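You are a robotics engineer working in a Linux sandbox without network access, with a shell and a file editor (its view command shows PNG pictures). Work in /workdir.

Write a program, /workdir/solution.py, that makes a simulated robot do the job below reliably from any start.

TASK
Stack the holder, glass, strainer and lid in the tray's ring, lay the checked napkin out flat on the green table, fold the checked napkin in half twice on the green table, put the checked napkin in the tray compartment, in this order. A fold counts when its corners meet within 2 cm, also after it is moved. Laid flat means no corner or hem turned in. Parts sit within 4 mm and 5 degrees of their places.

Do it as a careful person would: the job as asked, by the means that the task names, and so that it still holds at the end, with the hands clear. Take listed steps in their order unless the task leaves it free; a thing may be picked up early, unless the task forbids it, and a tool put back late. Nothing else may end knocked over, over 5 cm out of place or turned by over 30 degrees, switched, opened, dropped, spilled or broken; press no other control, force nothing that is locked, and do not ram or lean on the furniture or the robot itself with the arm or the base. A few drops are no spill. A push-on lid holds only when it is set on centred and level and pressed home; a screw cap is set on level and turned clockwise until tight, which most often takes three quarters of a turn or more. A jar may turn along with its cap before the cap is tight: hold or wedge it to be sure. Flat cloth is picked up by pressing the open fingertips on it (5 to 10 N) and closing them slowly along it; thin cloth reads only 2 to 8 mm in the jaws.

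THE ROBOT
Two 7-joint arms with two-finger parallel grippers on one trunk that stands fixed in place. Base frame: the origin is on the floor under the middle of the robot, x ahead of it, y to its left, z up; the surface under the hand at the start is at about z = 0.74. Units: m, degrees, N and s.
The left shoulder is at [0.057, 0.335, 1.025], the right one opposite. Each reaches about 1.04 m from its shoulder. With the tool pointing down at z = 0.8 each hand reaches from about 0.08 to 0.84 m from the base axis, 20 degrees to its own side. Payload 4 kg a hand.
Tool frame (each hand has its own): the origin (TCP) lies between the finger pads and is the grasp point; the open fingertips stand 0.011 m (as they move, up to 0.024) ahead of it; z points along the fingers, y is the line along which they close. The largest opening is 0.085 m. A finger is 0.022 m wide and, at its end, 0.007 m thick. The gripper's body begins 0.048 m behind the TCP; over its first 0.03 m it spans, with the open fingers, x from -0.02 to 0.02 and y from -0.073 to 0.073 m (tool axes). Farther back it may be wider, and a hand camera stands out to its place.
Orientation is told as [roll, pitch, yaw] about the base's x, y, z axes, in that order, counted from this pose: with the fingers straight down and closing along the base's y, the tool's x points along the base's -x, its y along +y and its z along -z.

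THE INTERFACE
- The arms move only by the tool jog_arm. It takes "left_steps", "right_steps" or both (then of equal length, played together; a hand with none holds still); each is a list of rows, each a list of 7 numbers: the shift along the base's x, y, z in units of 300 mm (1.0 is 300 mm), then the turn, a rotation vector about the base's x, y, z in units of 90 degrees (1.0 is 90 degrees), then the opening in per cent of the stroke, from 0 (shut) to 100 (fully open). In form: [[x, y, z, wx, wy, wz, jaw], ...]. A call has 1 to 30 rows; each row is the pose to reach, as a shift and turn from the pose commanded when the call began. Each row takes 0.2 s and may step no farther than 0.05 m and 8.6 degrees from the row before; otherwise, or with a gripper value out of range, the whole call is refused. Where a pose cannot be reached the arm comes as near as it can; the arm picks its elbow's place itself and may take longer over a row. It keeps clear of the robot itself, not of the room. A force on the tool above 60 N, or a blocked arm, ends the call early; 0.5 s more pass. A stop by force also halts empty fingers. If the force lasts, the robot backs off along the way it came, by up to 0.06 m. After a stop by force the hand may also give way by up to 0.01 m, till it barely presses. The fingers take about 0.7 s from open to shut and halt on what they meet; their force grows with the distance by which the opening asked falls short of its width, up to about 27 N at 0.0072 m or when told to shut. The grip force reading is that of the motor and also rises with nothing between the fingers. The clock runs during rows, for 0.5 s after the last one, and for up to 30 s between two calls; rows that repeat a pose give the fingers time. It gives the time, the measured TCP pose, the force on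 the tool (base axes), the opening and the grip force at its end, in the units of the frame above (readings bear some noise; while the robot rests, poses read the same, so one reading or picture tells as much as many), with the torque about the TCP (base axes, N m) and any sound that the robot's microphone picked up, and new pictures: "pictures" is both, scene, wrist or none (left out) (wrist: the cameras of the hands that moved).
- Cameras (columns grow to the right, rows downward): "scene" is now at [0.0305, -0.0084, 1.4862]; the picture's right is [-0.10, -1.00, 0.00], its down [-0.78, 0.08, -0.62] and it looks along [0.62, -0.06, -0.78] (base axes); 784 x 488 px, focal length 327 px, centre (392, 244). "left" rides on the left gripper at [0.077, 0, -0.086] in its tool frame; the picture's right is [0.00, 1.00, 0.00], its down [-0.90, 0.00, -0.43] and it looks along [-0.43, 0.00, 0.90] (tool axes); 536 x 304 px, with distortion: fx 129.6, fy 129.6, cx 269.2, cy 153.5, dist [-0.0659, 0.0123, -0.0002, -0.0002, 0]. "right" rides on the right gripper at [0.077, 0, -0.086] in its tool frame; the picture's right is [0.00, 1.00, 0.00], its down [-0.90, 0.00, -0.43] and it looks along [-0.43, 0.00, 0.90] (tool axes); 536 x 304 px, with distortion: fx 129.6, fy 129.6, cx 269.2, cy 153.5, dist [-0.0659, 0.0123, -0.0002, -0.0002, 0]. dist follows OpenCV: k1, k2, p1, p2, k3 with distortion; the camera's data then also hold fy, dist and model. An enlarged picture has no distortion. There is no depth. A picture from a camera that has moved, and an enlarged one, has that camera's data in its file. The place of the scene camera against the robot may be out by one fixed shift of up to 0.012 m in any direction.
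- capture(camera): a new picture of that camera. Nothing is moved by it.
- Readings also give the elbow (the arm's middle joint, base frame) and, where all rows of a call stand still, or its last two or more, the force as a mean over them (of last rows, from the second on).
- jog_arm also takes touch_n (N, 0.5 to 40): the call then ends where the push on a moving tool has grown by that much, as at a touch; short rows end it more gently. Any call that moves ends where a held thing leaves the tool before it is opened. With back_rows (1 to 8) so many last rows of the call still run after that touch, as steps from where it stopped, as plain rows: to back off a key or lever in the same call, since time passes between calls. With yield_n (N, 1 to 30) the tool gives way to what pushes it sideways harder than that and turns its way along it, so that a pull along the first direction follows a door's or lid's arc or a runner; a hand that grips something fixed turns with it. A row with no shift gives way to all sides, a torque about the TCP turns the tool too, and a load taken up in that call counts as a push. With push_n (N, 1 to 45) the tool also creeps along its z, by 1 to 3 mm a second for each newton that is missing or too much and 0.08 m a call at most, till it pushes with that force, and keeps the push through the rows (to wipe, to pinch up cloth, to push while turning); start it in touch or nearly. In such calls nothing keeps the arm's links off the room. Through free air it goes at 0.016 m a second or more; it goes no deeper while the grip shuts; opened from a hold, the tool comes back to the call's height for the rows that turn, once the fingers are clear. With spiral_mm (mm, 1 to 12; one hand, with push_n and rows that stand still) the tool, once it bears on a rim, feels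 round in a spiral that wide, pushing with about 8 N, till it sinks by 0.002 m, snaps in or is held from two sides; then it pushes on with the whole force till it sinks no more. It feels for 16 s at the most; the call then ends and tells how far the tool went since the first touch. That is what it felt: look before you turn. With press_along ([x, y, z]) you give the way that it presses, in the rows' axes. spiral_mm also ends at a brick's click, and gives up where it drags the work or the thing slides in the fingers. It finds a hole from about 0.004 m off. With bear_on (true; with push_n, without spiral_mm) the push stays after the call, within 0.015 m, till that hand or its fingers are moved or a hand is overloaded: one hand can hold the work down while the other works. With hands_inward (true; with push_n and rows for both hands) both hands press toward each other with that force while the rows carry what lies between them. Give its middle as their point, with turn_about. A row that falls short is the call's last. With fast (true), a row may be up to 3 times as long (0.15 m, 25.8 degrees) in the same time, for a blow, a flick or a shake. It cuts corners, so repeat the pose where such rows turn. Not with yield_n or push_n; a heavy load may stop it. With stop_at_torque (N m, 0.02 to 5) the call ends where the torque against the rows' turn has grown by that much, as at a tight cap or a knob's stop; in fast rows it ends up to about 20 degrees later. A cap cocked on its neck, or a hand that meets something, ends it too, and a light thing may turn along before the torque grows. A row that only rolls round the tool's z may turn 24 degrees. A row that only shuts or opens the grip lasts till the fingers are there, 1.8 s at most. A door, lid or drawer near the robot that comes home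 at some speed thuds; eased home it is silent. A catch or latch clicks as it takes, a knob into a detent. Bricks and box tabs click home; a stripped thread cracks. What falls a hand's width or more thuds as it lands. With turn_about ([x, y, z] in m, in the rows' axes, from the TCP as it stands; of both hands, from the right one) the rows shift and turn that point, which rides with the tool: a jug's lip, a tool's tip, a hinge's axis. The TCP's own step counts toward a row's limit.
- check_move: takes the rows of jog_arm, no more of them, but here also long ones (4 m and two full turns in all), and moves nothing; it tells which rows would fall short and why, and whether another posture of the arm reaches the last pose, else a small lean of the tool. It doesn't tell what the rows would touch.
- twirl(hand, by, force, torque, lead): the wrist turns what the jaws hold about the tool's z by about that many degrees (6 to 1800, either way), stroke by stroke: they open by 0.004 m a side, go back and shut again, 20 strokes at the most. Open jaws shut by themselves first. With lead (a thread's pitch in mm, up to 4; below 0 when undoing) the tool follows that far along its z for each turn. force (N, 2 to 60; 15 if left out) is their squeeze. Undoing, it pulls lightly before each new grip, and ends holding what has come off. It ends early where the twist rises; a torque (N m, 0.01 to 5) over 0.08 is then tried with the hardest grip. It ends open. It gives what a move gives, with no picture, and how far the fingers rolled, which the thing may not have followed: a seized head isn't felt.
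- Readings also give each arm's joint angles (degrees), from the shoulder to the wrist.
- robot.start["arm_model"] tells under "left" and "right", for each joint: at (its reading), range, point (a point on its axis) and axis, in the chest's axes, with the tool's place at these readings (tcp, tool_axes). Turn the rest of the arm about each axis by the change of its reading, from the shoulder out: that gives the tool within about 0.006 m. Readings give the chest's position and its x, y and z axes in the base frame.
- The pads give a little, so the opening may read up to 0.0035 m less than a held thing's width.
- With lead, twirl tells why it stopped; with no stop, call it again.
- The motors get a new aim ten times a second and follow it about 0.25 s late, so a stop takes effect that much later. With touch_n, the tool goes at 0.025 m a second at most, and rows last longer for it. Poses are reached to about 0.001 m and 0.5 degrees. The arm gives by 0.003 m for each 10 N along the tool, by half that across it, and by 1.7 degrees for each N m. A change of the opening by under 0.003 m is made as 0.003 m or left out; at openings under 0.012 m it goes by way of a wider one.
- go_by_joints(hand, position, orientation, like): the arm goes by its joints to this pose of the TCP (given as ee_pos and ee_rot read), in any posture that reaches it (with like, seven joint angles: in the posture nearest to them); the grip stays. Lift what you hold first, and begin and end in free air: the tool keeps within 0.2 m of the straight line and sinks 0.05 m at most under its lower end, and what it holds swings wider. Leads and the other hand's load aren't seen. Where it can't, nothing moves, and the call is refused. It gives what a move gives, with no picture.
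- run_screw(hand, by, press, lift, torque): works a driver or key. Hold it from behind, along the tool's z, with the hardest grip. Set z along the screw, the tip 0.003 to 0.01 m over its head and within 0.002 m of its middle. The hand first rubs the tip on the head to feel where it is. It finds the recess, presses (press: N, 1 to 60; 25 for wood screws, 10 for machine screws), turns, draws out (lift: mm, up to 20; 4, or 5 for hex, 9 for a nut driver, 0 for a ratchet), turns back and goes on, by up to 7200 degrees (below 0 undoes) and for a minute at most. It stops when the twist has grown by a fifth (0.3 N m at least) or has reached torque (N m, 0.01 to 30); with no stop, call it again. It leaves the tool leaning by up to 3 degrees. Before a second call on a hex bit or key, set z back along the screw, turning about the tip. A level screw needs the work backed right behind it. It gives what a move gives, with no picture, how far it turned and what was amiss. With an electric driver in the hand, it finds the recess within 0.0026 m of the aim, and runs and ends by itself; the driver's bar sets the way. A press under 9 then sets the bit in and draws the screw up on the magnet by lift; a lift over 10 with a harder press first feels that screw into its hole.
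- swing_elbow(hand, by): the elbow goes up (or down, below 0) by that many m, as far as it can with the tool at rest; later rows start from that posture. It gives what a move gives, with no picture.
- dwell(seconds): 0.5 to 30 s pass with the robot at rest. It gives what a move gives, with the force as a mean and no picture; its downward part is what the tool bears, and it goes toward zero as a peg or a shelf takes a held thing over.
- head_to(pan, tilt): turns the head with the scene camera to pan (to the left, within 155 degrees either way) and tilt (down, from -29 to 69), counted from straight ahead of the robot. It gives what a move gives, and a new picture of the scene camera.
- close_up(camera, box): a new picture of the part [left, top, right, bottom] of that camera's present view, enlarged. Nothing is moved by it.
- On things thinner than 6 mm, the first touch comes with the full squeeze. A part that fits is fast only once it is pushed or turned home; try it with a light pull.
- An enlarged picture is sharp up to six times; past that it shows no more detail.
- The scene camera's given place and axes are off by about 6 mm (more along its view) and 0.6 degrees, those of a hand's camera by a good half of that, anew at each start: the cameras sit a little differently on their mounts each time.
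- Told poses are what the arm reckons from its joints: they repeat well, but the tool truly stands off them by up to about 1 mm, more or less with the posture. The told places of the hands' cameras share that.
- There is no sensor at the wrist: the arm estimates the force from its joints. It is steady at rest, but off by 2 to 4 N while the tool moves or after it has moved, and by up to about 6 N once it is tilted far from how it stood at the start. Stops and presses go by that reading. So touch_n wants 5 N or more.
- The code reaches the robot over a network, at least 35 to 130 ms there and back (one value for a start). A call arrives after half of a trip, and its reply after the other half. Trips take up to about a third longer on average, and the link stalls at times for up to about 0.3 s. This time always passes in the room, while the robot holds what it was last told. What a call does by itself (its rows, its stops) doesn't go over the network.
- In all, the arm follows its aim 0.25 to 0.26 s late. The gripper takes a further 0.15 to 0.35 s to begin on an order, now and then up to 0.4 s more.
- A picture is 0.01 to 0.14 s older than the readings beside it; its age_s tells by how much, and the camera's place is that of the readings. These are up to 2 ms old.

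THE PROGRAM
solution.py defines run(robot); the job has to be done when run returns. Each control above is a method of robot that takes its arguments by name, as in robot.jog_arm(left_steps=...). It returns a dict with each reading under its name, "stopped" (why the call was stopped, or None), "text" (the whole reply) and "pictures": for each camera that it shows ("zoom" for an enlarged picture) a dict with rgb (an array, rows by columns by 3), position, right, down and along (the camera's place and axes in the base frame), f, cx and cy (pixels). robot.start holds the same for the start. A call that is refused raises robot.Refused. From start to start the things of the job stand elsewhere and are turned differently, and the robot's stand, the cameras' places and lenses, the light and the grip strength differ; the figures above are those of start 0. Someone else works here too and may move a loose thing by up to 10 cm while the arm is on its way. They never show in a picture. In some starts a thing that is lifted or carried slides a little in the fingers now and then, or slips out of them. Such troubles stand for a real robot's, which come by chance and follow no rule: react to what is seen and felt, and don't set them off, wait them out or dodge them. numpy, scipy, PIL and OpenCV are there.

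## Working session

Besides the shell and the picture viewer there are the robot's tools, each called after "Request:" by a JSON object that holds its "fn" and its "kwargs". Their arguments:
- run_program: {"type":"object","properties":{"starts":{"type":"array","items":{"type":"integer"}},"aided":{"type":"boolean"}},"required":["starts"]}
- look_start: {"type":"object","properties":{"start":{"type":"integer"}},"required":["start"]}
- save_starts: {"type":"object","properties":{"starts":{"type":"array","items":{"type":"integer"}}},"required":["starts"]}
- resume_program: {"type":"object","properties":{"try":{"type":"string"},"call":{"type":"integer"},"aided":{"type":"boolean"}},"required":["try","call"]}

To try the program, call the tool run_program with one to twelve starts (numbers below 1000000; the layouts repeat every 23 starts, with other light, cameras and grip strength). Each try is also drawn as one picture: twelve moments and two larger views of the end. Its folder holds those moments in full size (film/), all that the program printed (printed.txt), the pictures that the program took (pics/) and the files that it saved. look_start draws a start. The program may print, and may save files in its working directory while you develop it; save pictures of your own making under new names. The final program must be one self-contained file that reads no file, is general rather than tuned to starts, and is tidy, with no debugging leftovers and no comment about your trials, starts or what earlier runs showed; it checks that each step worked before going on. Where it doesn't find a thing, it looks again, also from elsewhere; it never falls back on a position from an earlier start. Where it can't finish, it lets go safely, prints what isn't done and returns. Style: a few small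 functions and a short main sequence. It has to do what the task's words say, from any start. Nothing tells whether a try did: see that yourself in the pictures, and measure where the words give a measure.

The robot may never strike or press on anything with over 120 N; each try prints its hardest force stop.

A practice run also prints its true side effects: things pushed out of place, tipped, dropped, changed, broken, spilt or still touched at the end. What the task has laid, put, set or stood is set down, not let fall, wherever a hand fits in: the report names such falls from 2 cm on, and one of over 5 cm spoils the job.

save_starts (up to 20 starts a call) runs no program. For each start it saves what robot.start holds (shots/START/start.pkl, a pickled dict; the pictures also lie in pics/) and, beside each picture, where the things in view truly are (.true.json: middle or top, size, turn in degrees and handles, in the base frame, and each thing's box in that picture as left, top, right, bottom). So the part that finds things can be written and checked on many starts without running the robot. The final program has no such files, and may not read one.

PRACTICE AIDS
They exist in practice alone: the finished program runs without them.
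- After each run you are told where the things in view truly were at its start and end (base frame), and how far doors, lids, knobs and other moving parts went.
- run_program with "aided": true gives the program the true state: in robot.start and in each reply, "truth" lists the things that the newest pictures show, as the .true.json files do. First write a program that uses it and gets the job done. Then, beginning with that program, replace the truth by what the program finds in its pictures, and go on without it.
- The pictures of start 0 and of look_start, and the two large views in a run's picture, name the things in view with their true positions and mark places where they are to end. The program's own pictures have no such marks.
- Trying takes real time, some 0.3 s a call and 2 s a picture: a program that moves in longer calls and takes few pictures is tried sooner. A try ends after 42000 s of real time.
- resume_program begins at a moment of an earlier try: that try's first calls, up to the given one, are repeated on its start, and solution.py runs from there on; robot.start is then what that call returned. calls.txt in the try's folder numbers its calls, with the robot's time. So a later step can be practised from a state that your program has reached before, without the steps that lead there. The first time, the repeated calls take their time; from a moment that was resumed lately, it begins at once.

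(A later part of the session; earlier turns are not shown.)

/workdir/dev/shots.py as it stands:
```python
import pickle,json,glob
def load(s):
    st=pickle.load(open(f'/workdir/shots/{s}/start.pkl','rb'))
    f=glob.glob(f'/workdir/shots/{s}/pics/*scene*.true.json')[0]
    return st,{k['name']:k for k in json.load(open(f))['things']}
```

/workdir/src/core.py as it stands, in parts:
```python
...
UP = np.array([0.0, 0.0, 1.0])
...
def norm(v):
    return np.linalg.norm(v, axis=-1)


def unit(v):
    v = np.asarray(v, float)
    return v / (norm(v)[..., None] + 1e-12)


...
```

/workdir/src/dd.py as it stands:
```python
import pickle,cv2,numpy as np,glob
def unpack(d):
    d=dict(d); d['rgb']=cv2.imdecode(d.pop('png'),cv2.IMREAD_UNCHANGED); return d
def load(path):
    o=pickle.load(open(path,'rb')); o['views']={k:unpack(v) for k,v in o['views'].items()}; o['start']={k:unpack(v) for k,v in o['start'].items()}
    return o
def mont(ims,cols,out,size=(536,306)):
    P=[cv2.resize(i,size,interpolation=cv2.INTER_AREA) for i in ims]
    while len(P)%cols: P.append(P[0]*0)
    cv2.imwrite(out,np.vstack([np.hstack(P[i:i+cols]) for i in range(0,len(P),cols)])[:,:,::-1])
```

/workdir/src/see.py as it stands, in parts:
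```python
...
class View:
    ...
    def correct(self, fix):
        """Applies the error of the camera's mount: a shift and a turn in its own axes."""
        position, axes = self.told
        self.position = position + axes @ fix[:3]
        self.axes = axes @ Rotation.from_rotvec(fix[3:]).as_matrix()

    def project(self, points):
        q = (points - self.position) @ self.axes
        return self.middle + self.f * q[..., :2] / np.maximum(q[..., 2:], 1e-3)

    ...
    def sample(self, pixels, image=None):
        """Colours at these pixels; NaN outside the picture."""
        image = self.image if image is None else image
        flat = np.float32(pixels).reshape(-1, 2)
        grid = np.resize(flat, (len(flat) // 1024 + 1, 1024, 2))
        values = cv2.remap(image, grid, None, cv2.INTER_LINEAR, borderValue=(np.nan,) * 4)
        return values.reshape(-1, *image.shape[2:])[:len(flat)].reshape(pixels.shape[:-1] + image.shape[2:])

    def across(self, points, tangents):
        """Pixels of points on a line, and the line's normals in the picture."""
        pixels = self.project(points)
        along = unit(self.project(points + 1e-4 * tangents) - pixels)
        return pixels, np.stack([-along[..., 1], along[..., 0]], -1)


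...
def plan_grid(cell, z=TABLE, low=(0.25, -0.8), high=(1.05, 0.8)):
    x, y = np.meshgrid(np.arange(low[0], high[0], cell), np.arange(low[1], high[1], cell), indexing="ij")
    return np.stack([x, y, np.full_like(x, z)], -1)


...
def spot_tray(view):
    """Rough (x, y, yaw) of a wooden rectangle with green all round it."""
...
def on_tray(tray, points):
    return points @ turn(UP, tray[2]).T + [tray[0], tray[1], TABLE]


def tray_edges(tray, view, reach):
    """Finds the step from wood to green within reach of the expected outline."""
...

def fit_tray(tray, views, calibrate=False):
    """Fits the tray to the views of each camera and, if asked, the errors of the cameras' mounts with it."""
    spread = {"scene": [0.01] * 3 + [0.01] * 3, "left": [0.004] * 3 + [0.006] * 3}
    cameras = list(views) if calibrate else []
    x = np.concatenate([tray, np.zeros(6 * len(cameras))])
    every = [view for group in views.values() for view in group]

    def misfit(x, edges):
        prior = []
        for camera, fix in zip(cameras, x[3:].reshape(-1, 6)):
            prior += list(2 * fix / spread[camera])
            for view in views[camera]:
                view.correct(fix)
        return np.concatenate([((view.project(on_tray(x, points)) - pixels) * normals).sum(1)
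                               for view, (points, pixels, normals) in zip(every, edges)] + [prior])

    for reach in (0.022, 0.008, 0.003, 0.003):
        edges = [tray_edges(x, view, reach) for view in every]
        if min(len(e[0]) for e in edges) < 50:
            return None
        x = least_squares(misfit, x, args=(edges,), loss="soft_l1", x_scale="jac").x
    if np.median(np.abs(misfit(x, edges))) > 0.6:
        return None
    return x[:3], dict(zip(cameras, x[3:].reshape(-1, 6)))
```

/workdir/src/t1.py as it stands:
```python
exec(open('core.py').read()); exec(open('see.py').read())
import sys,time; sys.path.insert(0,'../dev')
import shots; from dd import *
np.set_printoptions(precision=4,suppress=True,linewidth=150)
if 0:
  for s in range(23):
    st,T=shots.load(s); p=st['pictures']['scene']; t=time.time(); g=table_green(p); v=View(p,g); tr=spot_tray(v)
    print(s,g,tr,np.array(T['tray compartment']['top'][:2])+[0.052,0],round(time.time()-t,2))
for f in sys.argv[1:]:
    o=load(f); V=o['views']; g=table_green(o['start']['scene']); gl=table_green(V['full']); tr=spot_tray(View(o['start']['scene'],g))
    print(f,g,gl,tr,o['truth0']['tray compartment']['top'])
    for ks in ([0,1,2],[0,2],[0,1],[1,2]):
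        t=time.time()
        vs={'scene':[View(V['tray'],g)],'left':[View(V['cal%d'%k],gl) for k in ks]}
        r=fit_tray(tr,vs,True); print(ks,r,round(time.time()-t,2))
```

View /tmp/a.png

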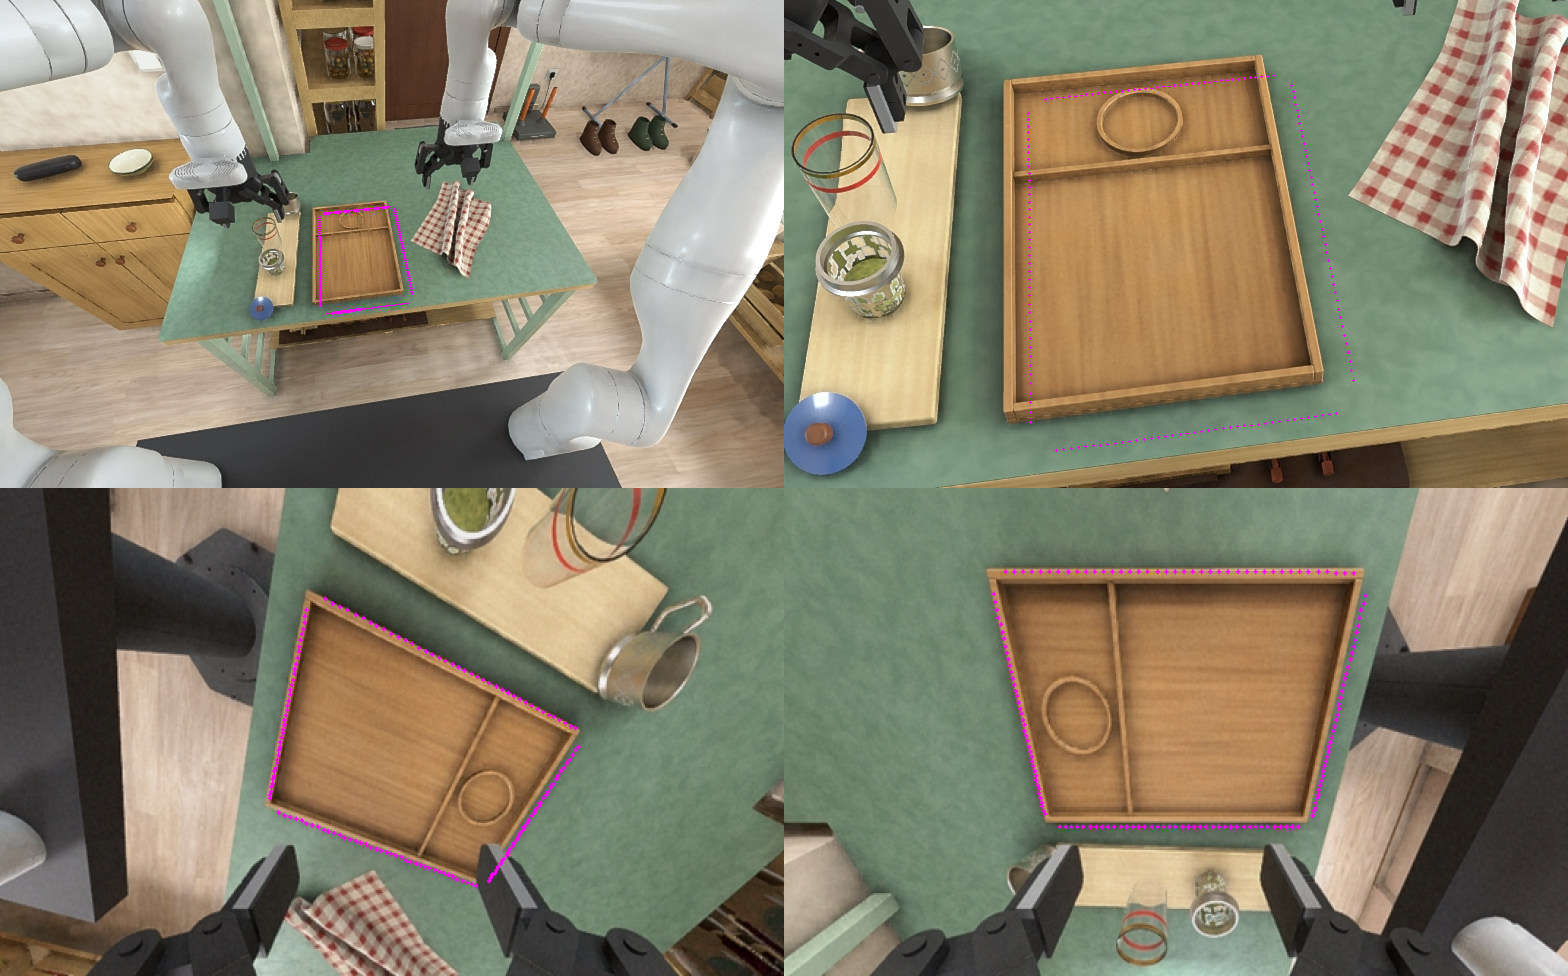

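```bash
cd /workdir/src; python3 - <<'EOF'
s=open('see.py').read()
old=s[s.index("def fit_tray"):]
new='''def fit_tray(views, calibrate=False):
    """Fits the tray to the views of each camera and, if asked, the errors of the cameras' mounts with it."""
    spread = {"scene": [0.012] * 3 + [0.012] * 3, "left": [0.004] * 3 + [0.006] * 3}
    cameras = list(views) if calibrate else []
    every = [view for group in views.values() for view in group]
    guesses = [spot_tray(view) for view in every]
    if any(guess is None for guess in guesses):
        return None
    x = np.concatenate([guesses[-1], np.zeros(6 * len(cameras))])

    def misfit(x, edges):
        prior = []
        for camera, fix in zip(cameras, x[3:].reshape(-1, 6)):
            prior += list(fix / spread[camera])
            for view in views[camera]:
                view.correct(fix)
        return np.concatenate([((view.project(on_tray(x, points)) - pixels) * normals).sum(1)
                               for view, (points, pixels, normals) in zip(every, edges)] + [prior])

    for reach in (0.018, 0.006, 0.003, 0.003):
        edges = [tray_edges(guess, view, reach) for guess, view in zip(guesses, every)]
        if min(len(e[0]) for e in edges) < 50:
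            return None
        x = least_squares(misfit, x, args=(edges,), loss="soft_l1", x_scale="jac").x
        errors = np.abs(misfit(x, edges))
        guesses = [x] * len(every)
    return (x[:3], dict(zip(cameras, x[3:].reshape(-1, 6)))) if np.median(errors) < 0.6 else None
'''
open('see.py','w').write(s.replace(old,new))
s=open('t1.py').read().replace("fit_tray(tr,vs,True)","fit_tray(vs,True)"); open('t1.py','w').write(s)
EOF
python3 t1.py ../runs/024*/data.pkl
```

```text
../runs/024_start23/data.pkl [116.8993 141.711  117.5063] [116.4017 137.698  115.0188] [0.615 0.015 0.   ] [0.528, -0.005, 0.746]
[0, 1, 2] (array([ 0.5794, -0.0053,  0.1282]), {'scene': array([ 0.0149,  0.009 , -0.018 , -0.0107,  0.0109, -0.0047]), 'left': array([ 0.0027,  0.0049, -0.0018,  0.0016,  0.0032,  0.0016])}) 1.37
[0, 2] (array([ 0.5794, -0.0054,  0.1159]), {'scene': array([ 0.0151,  0.0089, -0.018 , -0.0108,  0.0108, -0.0044]), 'left': array([ 0.0029,  0.0045, -0.0019,  0.0006,  0.0027,  0.0014])}) 1.04
[0, 1] (array([ 0.5772, -0.0012,  0.1311]), {'scene': array([ 0.011 ,  0.0111, -0.0198, -0.0107,  0.011 , -0.0049]), 'left': array([ 0.0018,  0.0013, -0.0037,  0.0033,  0.0045,  0.0018])}) 1.02
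[1, 2] (array([ 0.5794, -0.0052,  0.1217]), {'scene': array([ 0.0147,  0.009 , -0.0181, -0.0106,  0.011 , -0.0046]), 'left': array([ 0.003 ,  0.0046, -0.0018,  0.0007,  0.0026,  0.0013])}) 1.03
../runs/024_start39/data.pkl [ 97.897  113.7401  90.7707] [135.6853 145.2469 126.2376] [0.575 0.195 0.   ] [0.528, 0.195, 0.746]
[0, 1, 2] (array([ 0.58  ,  0.1938, -0.1811]), {'scene': array([-0.007 , -0.0051,  0.0023,  0.0013,  0.0062, -0.0011]), 'left': array([-0.0022,  0.0053,  0.0022, -0.0003,  0.0049,  0.0001])}) 1.3
[0, 2] (array([ 0.5801,  0.1939, -0.2025]), {'scene': array([-0.0075, -0.005 ,  0.0023,  0.0013,  0.0066, -0.0008]), 'left': array([-0.0014,  0.0052,  0.0021, -0.0008,  0.0031, -0.0002])}) 0.97
[0, 1] (array([ 0.5795,  0.1938, -0.1796]), {'scene': array([-0.0075, -0.0048,  0.0019,  0.0011,  0.0066, -0.0013]), 'left': array([-0.0009,  0.0054,  0.002 , -0.0008,  0.0006, -0.0013])}) 0.93
[1, 2] (array([ 0.5802,  0.1936, -0.2335]), {'scene': array([-0.0072, -0.0051,  0.0023,  0.0013,  0.0067, -0.0003]), 'left': array([-0.002 ,  0.0046,  0.0022, -0.0014,  0.0042,  0.0001])}) 0.9
```

```bash
cd /workdir/src; cat >> dd.py <<'EOF'
def calibrated(f,ns):
    o=load(f); V=o['views']; g={'scene':ns['table_green'](o['start']['scene']),'left':ns['table_green'](V['full'])}
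    vs={'scene':[ns['View'](V['tray'],g['scene'])],'left':[ns['View'](V[k],g['left']) for k in V if k.startswith('cal')]}
    tray,fix=ns['fit_tray'](vs,True)
    W={k:ns['View'](v,g[v['cam']],fix[v['cam']]) for k,v in V.items()}
    return o,tray,W
EOF
cat > t3.py <<'EOF'
exec(open('core.py').read()); exec(open('see.py').read())
import sys; from dd import *
o,tray,W=calibrated('../runs/024_start23/data.pkl',globals()); T=o['truth0']
o2,tray2,W2=calibrated('../runs/024_start39/data.pkl',globals()); T2=o2['truth0']
def side(v,c,z0,h):
    # resample the vertical plane through the axis that faces the camera
    s=unit(np.cross(UP,v.position-c)); r,z=np.meshgrid(np.arange(-0.05,0.05,0.0002),np.arange(0.1,-0.02,-0.0002))
    P=np.array([c[0],c[1],z0])+r[...,None]*s+z[...,None]*UP
    im=np.nan_to_num(v.sample(v.project(P))*[100,120,100]).clip(0,255).astype(np.uint8).copy()
    for k in range(0,500,50): cv2.line(im,(k,0),(k,600),(255,0,255),1) if k==250 else cv2.line(im,(k,590),(k,600),(255,0,255),1)
    return im
def rh(views,c,z0):
    a=np.radians(np.arange(0,360,5)); e=np.stack([np.cos(a),np.sin(a),0*a],-1); t=np.cross(UP,e)
    r,z=np.meshgrid(np.arange(0.004,0.048,0.00025),np.arange(0.095,-0.005,-0.00025)); out=0
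    for v in views:
        P=np.array([c[0],c[1],z0])+r[...,None,None]*e+z[...,None,None]*UP
        px,n=v.across(P,np.broadcast_to(t,P.shape)); L=np.log(v.image)
        g=norm(v.sample(px+n,L)-v.sample(px-n,L)); out=out+np.minimum(np.nan_to_num(g),0.3).mean(-1)
    out=out/out.max(); im=cv2.applyColorMap((out**2*255).astype(np.uint8),cv2.COLORMAP_INFERNO)[:,:,::-1]
    from scipy.ndimage import maximum_filter
    m=(out==maximum_filter(out,7))&(out>0.6); print([(round(r[i,j]*1000,1),round(z[i,j]*1000,1),round(float(out[i,j]),2)) for i,j in zip(*np.nonzero(m))])
    return cv2.resize(im,(352,800))
ims=[]
for WW,TT,n in ((W,T,'tea glass'),(W,T,'tea strainer'),(W2,T2,'tea strainer'),(W2,T2,'strainer lid')):
    print(n,TT[n]); ims.append(rh([WW['s '+n],WW['w0 '+n],WW['w1 '+n]],np.array(TT[n]['centre']),0.752))
print('ring'); ims.append(rh([W2['tray'],W2['cal0'],W2['cal1'],W2['cal2']],on_tray(tray2,np.array([0.11,0,0])),0.74))
cv2.imwrite('/tmp/a.png',np.hstack(ims)[:,:,::-1])
ims=[]
for WW,tr in((W,tray),(W2,tray2)):
  for k in ('tray','cal2'):
    v=WW[k]; P=on_tray(tr,plan_grid(0.0003,0.012,(0.04,-0.06),(0.18,0.06)))
    im=np.nan_to_num(v.sample(v.project(P))*[100,120,100]).clip(0,255).astype(np.uint8).copy(); cv2.line(im,(200,0),(200,500),(255,0,255)); cv2.line(im,(0,233),(400,233),(255,0,255)); ims.append(im)
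cv2.imwrite('/tmp/b.png',np.hstack(ims)[:,:,::-1])
EOF
python3 t3.py
```

```text
tea glass {'name': 'tea glass', 'centre': [0.621, 0.229, 0.795], 'size': [0.062, 0.06, 0.085], 'yaw': 45.0, 'tilt': 0, 'foot_top_z': [0.752, 0.837]}
[(np.float64(28.0), np.float64(94.0), 0.73), (np.float64(30.3), np.float64(84.7), 1.0), (np.float64(28.8), np.float64(83.5), 0.97), (np.float64(30.5), np.float64(83.5), 1.0), (np.float64(30.5), np.float64(77.7), 0.96), (np.float64(27.8), np.float64(73.5), 0.62), (np.float64(26.3), np.float64(71.7), 0.6), (np.float64(28.3), np.float64(71.7), 0.61), (np.float64(28.5), np.float64(70.0), 0.61), (np.float64(26.8), np.float64(68.2), 0.65), (np.float64(32.3), np.float64(67.5), 0.63), (np.float64(27.8), np.float64(66.0), 0.65), (np.float64(30.0), np.float64(63.5), 0.85), (np.float64(28.3), np.float64(61.0), 0.74), (np.float64(29.5), np.float64(58.5), 0.82)]
tea strainer {'name': 'tea strainer', 'centre': [0.531, 0.211, 0.783], 'size': [0.065, 0.065, 0.062], 'yaw': -92.0, 'tilt': 0, 'foot_top_z': [0.752, 0.814]}
[(np.float64(18.0), np.float64(95.0), 0.62), (np.float64(25.5), np.float64(94.0), 0.65), (np.float64(15.0), np.float64(93.2), 0.6), (np.float64(25.8), np.float64(91.5), 0.67), (np.float64(25.8), np.float64(90.2), 0.67), (np.float64(19.0), np.float64(89.5), 0.68), (np.float64(26.0), np.float64(88.8), 0.66), (np.float64(19.8), np.float64(86.5), 0.65), (np.float64(18.0), np.float64(86.0), 0.69), (np.float64(26.0), np.float64(85.0), 0.66), (np.float64(15.8), np.float64(84.0), 0.63), (np.float64(19.8), np.float64(83.0), 0.74), (np.float64(15.0), np.float64(81.7), 0.63), (np.float64(17.3), np.float64(80.0), 0.7), (np.float64(21.0), np.float64(79.5), 0.69), (np.float64(15.8), np.float64(78.2), 0.67), (np.float64(21.3), np.float64(78.0), 0.69), (np.float64(24.3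), np.float64(78.0), 0.73), (np.float64(17.0), np.float64(77.5), 0.68), (np.float64(27.3), np.float64(77.5), 0.76), (np.float64(15.8), np.float64(76.0), 0.68), (np.float64(27.3), np.float64(75.5), 0.75), (np.float64(16.0), np.float64(74.7), 0.66), (np.float64(27.5), np.float64(74.2), 0.75), (np.float64(22.0), np.float64(74.0), 0.73), (np.float64(23.5), np.float64(74.0), 0.69), (np.float64(20.3), np.float64(73.0), 0.76), (np.float64(23.8), np.float64(72.7), 0.69), (np.float64(29.5), np.float64(72.2), 0.63), (np.float64(18.8), np.float64(71.2), 0.84), (np.float64(9.3), np.float64(70.5), 0.61), (np.float64(24.8), np.float64(70.5), 0.72), (np.float64(27.8), np.float64(70.5), 0.85), (np.float64(21.3), np.float64(70.2), 0.77), (np.float64(30.0), np.float64(69.5), 0.66), (np.float64(18.3), np.float64(68.7), 0.88), (np.float64(21.5), np.float64(68.5), 0.76), (np.float64(19.8), np.float64(67.2), 0.92), (np.float64(22.5), np.float64(67.2), 0.77), (np.float64(18.5), np.float64(65.2), 0.81), (np.float64(22.0), np.float64(64.2), 0.87), (np.float64(30.0), np.float64(63.7), 0.83), (np.float64(18.8), np.float64(63.5), 0.82), (np.float64(20.5), np.float64(63.2), 0.81), (np.float64(27.8), np.float64(62.5), 0.82), (np.float64(24.3), np.float64(62.2), 0.77), (np.float64(30.5), np.float64(61.2), 0.87), (np.float64(18.0), np.float64(60.0), 0.86), (np.float64(22.5), np.float64(59.5), 0.86), (np.float64(25.5), np.float64(59.5), 0.75), (np.float64(18.3), np.float64(58.7), 0.85), (np.float64(30.8), np.float64(57.2), 0.89), (np.float64(21.0), np.float64(56.7), 0.86), (np.float64(18.5), np.float64(55.7), 0.89), (np.float64(23.0), np.float64(55.0), 0.94), (np.float64(18.8), np.float64(54.5), 0.88), (np.float64(30.8), np.float64(53.5), 0.91), (np.float64(21.8), np.float64(53.2), 0.98), (np.float64(24.5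), np.float64(53.2), 0.86), (np.float64(20.8), np.float64(52.7), 1.0), (np.float64(25.5), np.float64(51.0), 0.79), (np.float64(29.3), np.float64(50.7), 0.8), (np.float64(22.5), np.float64(50.5), 0.96), (np.float64(32.3), np.float64(49.5), 0.81), (np.float64(18.5), np.float64(48.7), 0.89), (np.float64(20.5), np.float64(48.2), 0.91), (np.float64(28.0), np.float64(48.0), 0.74), (np.float64(19.0), np.float64(45.7), 0.99), (np.float64(22.0), np.float64(45.7), 0.81), (np.float64(25.8), np.float64(45.5), 0.92), (np.float64(30.8), np.float64(45.5), 0.82), (np.float64(29.8), np.float64(43.0), 0.84), (np.float64(19.8), np.float64(42.7), 0.93), (np.float64(22.3), np.float64(41.5), 0.89), (np.float64(20.0), np.float64(41.2), 0.92), (np.float64(26.3), np.float64(41.0), 0.8), (np.float64(30.0), np.float64(41.0), 0.85), (np.float64(20.3), np.float64(38.0), 0.98), (np.float64(25.8), np.float64(37.7), 0.86), (np.float64(32.0), np.float64(37.2), 0.73), (np.float64(25.8), np.float64(35.7), 0.86), (np.float64(31.8), np.float64(35.7), 0.73), (np.float64(21.5), np.float64(34.5), 0.95), (np.float64(26.0), np.float64(33.5), 0.86), (np.float64(20.3), np.float64(32.5), 0.97), (np.float64(26.3), np.float64(32.2), 0.85), (np.float64(32.8), np.float64(32.2), 0.7), (np.float64(30.0), np.float64(31.7), 0.71), (np.float64(20.5), np.float64(30.0), 0.95), (np.float64(32.8), np.float64(29.2), 0.68), (np.float64(25.3), np.float64(29.0), 0.8), (np.float64(20.5), np.float64(28.7), 0.96), (np.float64(30.0), np.float64(28.7), 0.7), (np.float64(20.8), np.float64(27.5), 0.96), (np.float64(24.3), np.float64(27.5), 0.81), (np.float64(33.3), np.float64(27.5), 0.68), (np.float64(25.8), np.float64(27.0), 0.8), (np.float64(25.8), np.float64(25.7), 0.79), (np.float64(29.3), np.float64(25.2), 0.75), (np.float64(24.3), np.float64(24.7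), 0.82), (np.float64(26.0), np.float64(24.2), 0.79), (np.float64(21.8), np.float64(23.7), 0.94), (np.float64(29.3), np.float64(23.2), 0.74), (np.float64(24.3), np.float64(22.7), 0.82), (np.float64(21.5), np.float64(21.5), 0.9), (np.float64(33.8), np.float64(21.2), 0.69), (np.float64(24.8), np.float64(19.2), 0.83), (np.float64(26.8), np.float64(19.2), 0.83), (np.float64(23.5), np.float64(18.7), 0.87), (np.float64(30.0), np.float64(18.0), 0.72), (np.float64(27.0), np.float64(17.5), 0.83), (np.float64(24.3), np.float64(17.0), 0.86), (np.float64(20.5), np.float64(16.0), 0.71), (np.float64(27.3), np.float64(15.5), 0.8), (np.float64(23.5), np.float64(14.5), 0.79), (np.float64(27.5), np.float64(14.2), 0.82), (np.float64(23.8), np.float64(13.0), 0.78), (np.float64(27.3), np.float64(13.0), 0.81), (np.float64(29.8), np.float64(12.5), 0.75), (np.float64(27.5), np.float64(9.0), 0.78), (np.float64(24.3), np.float64(8.7), 0.77), (np.float64(20.0), np.float64(8.5), 0.69), (np.float64(31.5), np.float64(8.2), 0.69), (np.float64(34.0), np.float64(8.0), 0.6), (np.float64(20.0), np.float64(7.2), 0.7), (np.float64(27.5), np.float64(7.0), 0.78), (np.float64(27.5), np.float64(6.0), 0.78), (np.float64(20.0), np.float64(5.2), 0.68), (np.float64(24.3), np.float64(4.2), 0.74), (np.float64(32.3), np.float64(4.0), 0.63), (np.float64(27.8), np.float64(2.5), 0.75), (np.float64(21.0), np.float64(2.2), 0.73), (np.float64(23.0), np.float64(2.2), 0.72), (np.float64(24.3), np.float64(1.0), 0.73), (np.float64(24.3), np.float64(-0.5), 0.73), (np.float64(20.3), np.float64(-2.0), 0.71), (np.float64(28.3), np.float64(-2.8), 0.71)]
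tea strainer {'name': 'tea strainer', 'centre': [0.545, 0.398, 0.783], 'size': [0.065, 0.065, 0.062], 'yaw': -89.0, 'tilt': 0, 'foot_top_z': [0.752, 0.814]}
[(np.float64(25.5), np.float64(94.8), 0.6), (np.float64(17.8), np.float64(92.5), 0.64), (np.float64(25.8), np.float64(91.2), 0.64), (np.float64(18.3), np.float64(89.2), 0.62), (np.float64(26.3), np.float64(87.0), 0.68), (np.float64(17.3), np.float64(86.2), 0.64), (np.float64(17.3), np.float64(84.7), 0.64), (np.float64(26.8), np.float64(82.7), 0.63), (np.float64(23.3), np.float64(82.0), 0.65), (np.float64(14.5), np.float64(81.5), 0.63), (np.float64(19.5), np.float64(80.0), 0.74), (np.float64(17.8), np.float64(78.0), 0.69), (np.float64(19.8), np.float64(78.0), 0.7), (np.float64(23.8), np.float64(76.7), 0.68), (np.float64(28.0), np.float64(76.2), 0.76), (np.float64(24.0), np.float64(75.0), 0.7), (np.float64(17.0), np.float64(74.7), 0.79), (np.float64(28.5), np.float64(73.7), 0.73), (np.float64(19.5), np.float64(72.7), 0.79), (np.float64(24.8), np.float64(72.5), 0.7), (np.float64(18.0), np.float64(71.0), 0.87), (np.float64(23.5), np.float64(71.0), 0.77), (np.float64(29.0), np.float64(68.2), 0.68), (np.float64(19.3), np.float64(68.0), 0.82), (np.float64(24.3), np.float64(67.2), 0.86), (np.float64(21.8), np.float64(67.0), 0.87), (np.float64(13.5), np.float64(66.7), 0.61), (np.float64(18.5), np.float64(66.7), 0.81), (np.float64(18.5), np.float64(65.5), 0.81), (np.float64(29.5), np.float64(65.5), 0.74), (np.float64(24.3), np.float64(64.5), 0.84), (np.float64(27.5), np.float64(64.2), 0.75), (np.float64(25.3), np.float64(62.2), 0.83), (np.float64(29.5), np.float64(62.2), 0.89), (np.float64(18.8), np.float64(61.5), 0.88), (np.float64(13.5), np.float64(61.2), 0.68), (np.float64(19.0), np.float64(60.5), 0.88), (np.float64(28.0),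 np.float64(60.2), 0.84), (np.float64(22.5), np.float64(57.5), 1.0), (np.float64(30.5), np.float64(56.5), 0.93), (np.float64(24.3), np.float64(55.5), 0.92), (np.float64(30.8), np.float64(55.2), 0.91), (np.float64(19.3), np.float64(54.5), 0.96), (np.float64(22.5), np.float64(54.0), 0.97), (np.float64(18.5), np.float64(53.2), 0.95), (np.float64(19.5), np.float64(51.5), 0.9), (np.float64(31.3), np.float64(51.2), 0.87), (np.float64(27.8), np.float64(51.0), 0.75), (np.float64(16.5), np.float64(50.7), 0.72), (np.float64(25.8), np.float64(48.7), 0.9), (np.float64(17.8), np.float64(48.2), 0.83), (np.float64(19.8), np.float64(47.2), 0.82), (np.float64(22.8), np.float64(45.2), 0.87), (np.float64(28.5), np.float64(44.5), 0.75), (np.float64(18.5), np.float64(44.2), 0.78), (np.float64(21.0), np.float64(43.0), 0.83), (np.float64(31.5), np.float64(43.0), 0.77), (np.float64(23.5), np.float64(42.2), 0.84), (np.float64(19.3), np.float64(41.0), 0.89), (np.float64(25.0), np.float64(41.0), 0.77), (np.float64(23.3), np.float64(40.2), 0.81), (np.float64(26.0), np.float64(38.5), 0.83), (np.float64(32.0), np.float64(38.0), 0.67), (np.float64(20.5), np.float64(37.5), 0.96), (np.float64(34.0), np.float64(36.5), 0.62), (np.float64(20.5), np.float64(36.0), 0.97), (np.float64(30.0), np.float64(35.7), 0.73), (np.float64(26.5), np.float64(35.2), 0.8), (np.float64(19.5), np.float64(34.5), 0.9), (np.float64(32.0), np.float64(33.2), 0.7), (np.float64(26.8), np.float64(33.0), 0.77), (np.float64(26.5), np.float64(31.2), 0.76), (np.float64(21.0), np.float64(31.0), 0.96), (np.float64(21.5), np.float64(30.0), 0.96), (np.float64(30.0), np.float64(28.7), 0.69), (np.float64(27.3), np.float64(28.0), 0.69), (np.float64(32.8), np.float64(27.7), 0.68), (np.float64(30.3), np.float64(27.0), 0.69), (np.float64(21.8), np.float64(26.7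), 0.96), (np.float64(33.0), np.float64(26.5), 0.68), (np.float64(21.8), np.float64(25.0), 0.97), (np.float64(30.8), np.float64(24.7), 0.69), (np.float64(33.5), np.float64(24.5), 0.65), (np.float64(26.0), np.float64(24.2), 0.72), (np.float64(21.0), np.float64(24.0), 0.97), (np.float64(22.3), np.float64(22.2), 0.97), (np.float64(28.3), np.float64(21.7), 0.66), (np.float64(26.5), np.float64(21.0), 0.73), (np.float64(31.3), np.float64(19.5), 0.69), (np.float64(21.8), np.float64(19.2), 0.88), (np.float64(26.3), np.float64(18.0), 0.74), (np.float64(30.5), np.float64(18.0), 0.71), (np.float64(22.0), np.float64(17.5), 0.86), (np.float64(24.0), np.float64(17.5), 0.79), (np.float64(27.3), np.float64(16.2), 0.74), (np.float64(31.0), np.float64(16.2), 0.7), (np.float64(33.5), np.float64(16.2), 0.61), (np.float64(21.8), np.float64(14.7), 0.86), (np.float64(24.5), np.float64(13.5), 0.76), (np.float64(26.0), np.float64(13.2), 0.73), (np.float64(34.0), np.float64(13.2), 0.61), (np.float64(27.8), np.float64(13.0), 0.72), (np.float64(21.3), np.float64(12.7), 0.86), (np.float64(29.5), np.float64(12.0), 0.62), (np.float64(31.3), np.float64(12.0), 0.65), (np.float64(26.3), np.float64(11.2), 0.74), (np.float64(21.5), np.float64(10.5), 0.82), (np.float64(24.0), np.float64(10.5), 0.78), (np.float64(25.0), np.float64(10.5), 0.78), (np.float64(24.0), np.float64(8.5), 0.8), (np.float64(21.0), np.float64(7.0), 0.82), (np.float64(24.3), np.float64(7.0), 0.79), (np.float64(22.3), np.float64(6.5), 0.82), (np.float64(27.0), np.float64(5.0), 0.71), (np.float64(20.8), np.float64(3.7), 0.79), (np.float64(24.8), np.float64(3.2), 0.76), (np.float64(28.5), np.float64(3.2), 0.7), (np.float64(20.8), np.float64(1.5), 0.76), (np.float64(28.8), np.float64(-0.8), 0.66), (np.float64(25.0), np.float64(-1.3), 0.69),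 (np.float64(20.8), np.float64(-2.3), 0.74), (np.float64(25.5), np.float64(-3.8), 0.66)]
strainer lid {'name': 'strainer lid', 'centre': [0.461, 0.374, 0.766], 'size': [0.058, 0.058, 0.029], 'yaw': 121.0, 'tilt': 0, 'foot_top_z': [0.752, 0.781]}
[(np.float64(6.3), np.float64(51.7), 0.62), (np.float64(6.3), np.float64(49.2), 0.61), (np.float64(6.0), np.float64(42.5), 0.76), (np.float64(7.8), np.float64(35.7), 0.86), (np.float64(8.0), np.float64(26.7), 1.0), (np.float64(27.0), np.float64(26.7), 0.65), (np.float64(27.3), np.float64(19.0), 0.69), (np.float64(27.5), np.float64(17.7), 0.69), (np.float64(8.0), np.float64(15.5), 0.78), (np.float64(7.5), np.float64(14.5), 0.78), (np.float64(29.8), np.float64(8.2), 0.86), (np.float64(5.0), np.float64(6.0), 0.61)]
ring
[(np.float64(32.5), np.float64(27.0), 0.63), (np.float64(30.3), np.float64(18.5), 0.67), (np.float64(35.5), np.float64(17.0), 0.81), (np.float64(38.3), np.float64(12.0), 1.0), (np.float64(33.3), np.float64(10.5), 0.98), (np.float64(33.0), np.float64(7.7), 0.93), (np.float64(35.3), np.float64(2.5), 0.77), (np.float64(38.0), np.float64(1.2), 0.78), (np.float64(34.8), np.float64(-1.0), 0.74)]
```

View /tmp/a.png

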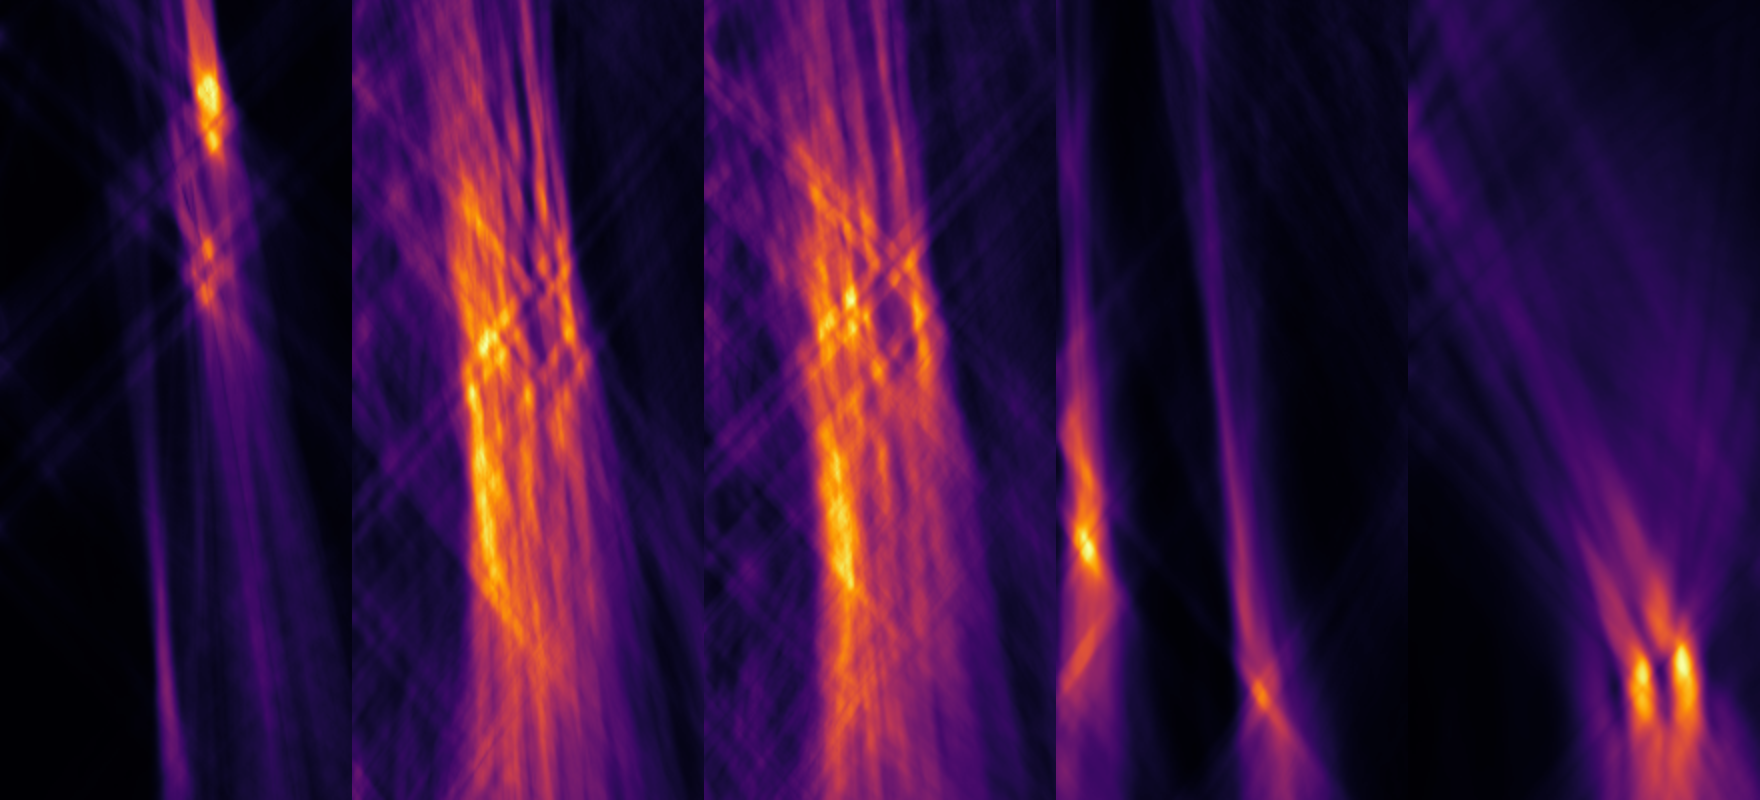

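View /tmp/b.png

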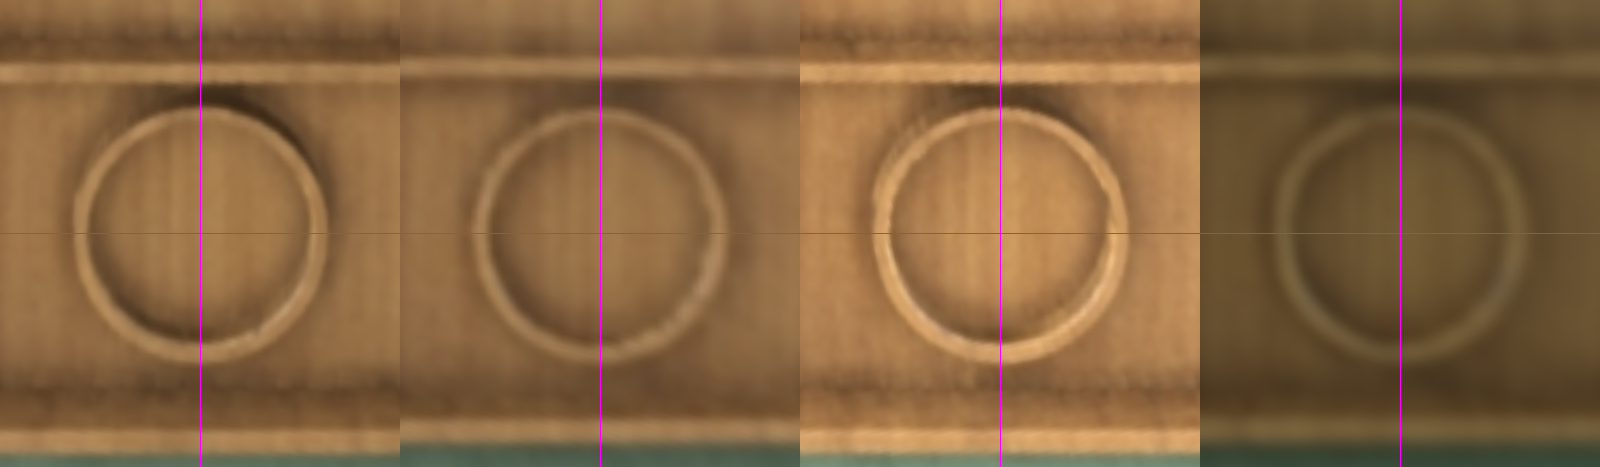

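```bash
cd /workdir/src; cat > t4.py <<'EOF'
exec(open('core.py').read()); exec(open('see.py').read())
import sys; from dd import *
o,tray,W=calibrated('../runs/024_start23/data.pkl',globals()); T=o['truth0']
o2,tray2,W2=calibrated('../runs/024_start39/data.pkl',globals()); T2=o2['truth0']
def crop(v,c,half=0.055,n=520):
    u=v.project(c); s=half*v.f/norm(c-v.position); k=n/(2*s)
    M=np.array([[k,0,n/2-k*u[0]],[0,k,n/2-k*u[1]]]); im=cv2.warpAffine(v.image,M,(n,n),flags=cv2.INTER_CUBIC)
    return (im*[100,120,100]).clip(0,255).astype(np.uint8).copy(),lambda P:v.project(P)*k+M[:,2]
def draw(v,base,circles,h,ax=UP):
    im,pr=crop(v,base+ax*h/2); a=np.radians(np.arange(0,360,10)); e1=unit(np.cross(ax,[1,0,0])); e=np.cos(a)[:,None]*e1+np.sin(a)[:,None]*np.cross(ax,e1)
    for i,(r,z) in enumerate(circles):
        for u in pr(base+e*r/1000+ax*z/1000): cv2.circle(im,tuple(map(int,u.round())),1,[(255,0,255),(0,255,255),(255,255,0),(255,0,0),(0,0,255),(0,255,0)][i%6],-1)
    return im
if __name__=='__main__':
  ims=[]
  for WW,TT,tr,n,cs,h in ((W2,T2,tray2,'tea strainer',[(29.5,62),(25.3,62),(32.5,51),(22.5,54),(19,0)],.062),(W2,T2,tray2,'strainer lid',[(29,8),(8,27),(8,15)],.029),(W,T,tray,'tea glass',[(30.3,85),(30.2,78),(29.3,63.5),(29,58.5),(24,0)],.085)):
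    base=np.array([*TT[n]['centre'][:2],0.752]); base[:2]+=tr[:2]-np.array(TT['tray compartment']['top'][:2])-[0.052,0]
    ims+=[draw(WW[k+n],base,cs,h) for k in('s ','w0 ','w1 ')]
  mont(ims,3,'/tmp/a.png',(520,520))
EOF
python3 t4.py
```

```text
(no output)
```

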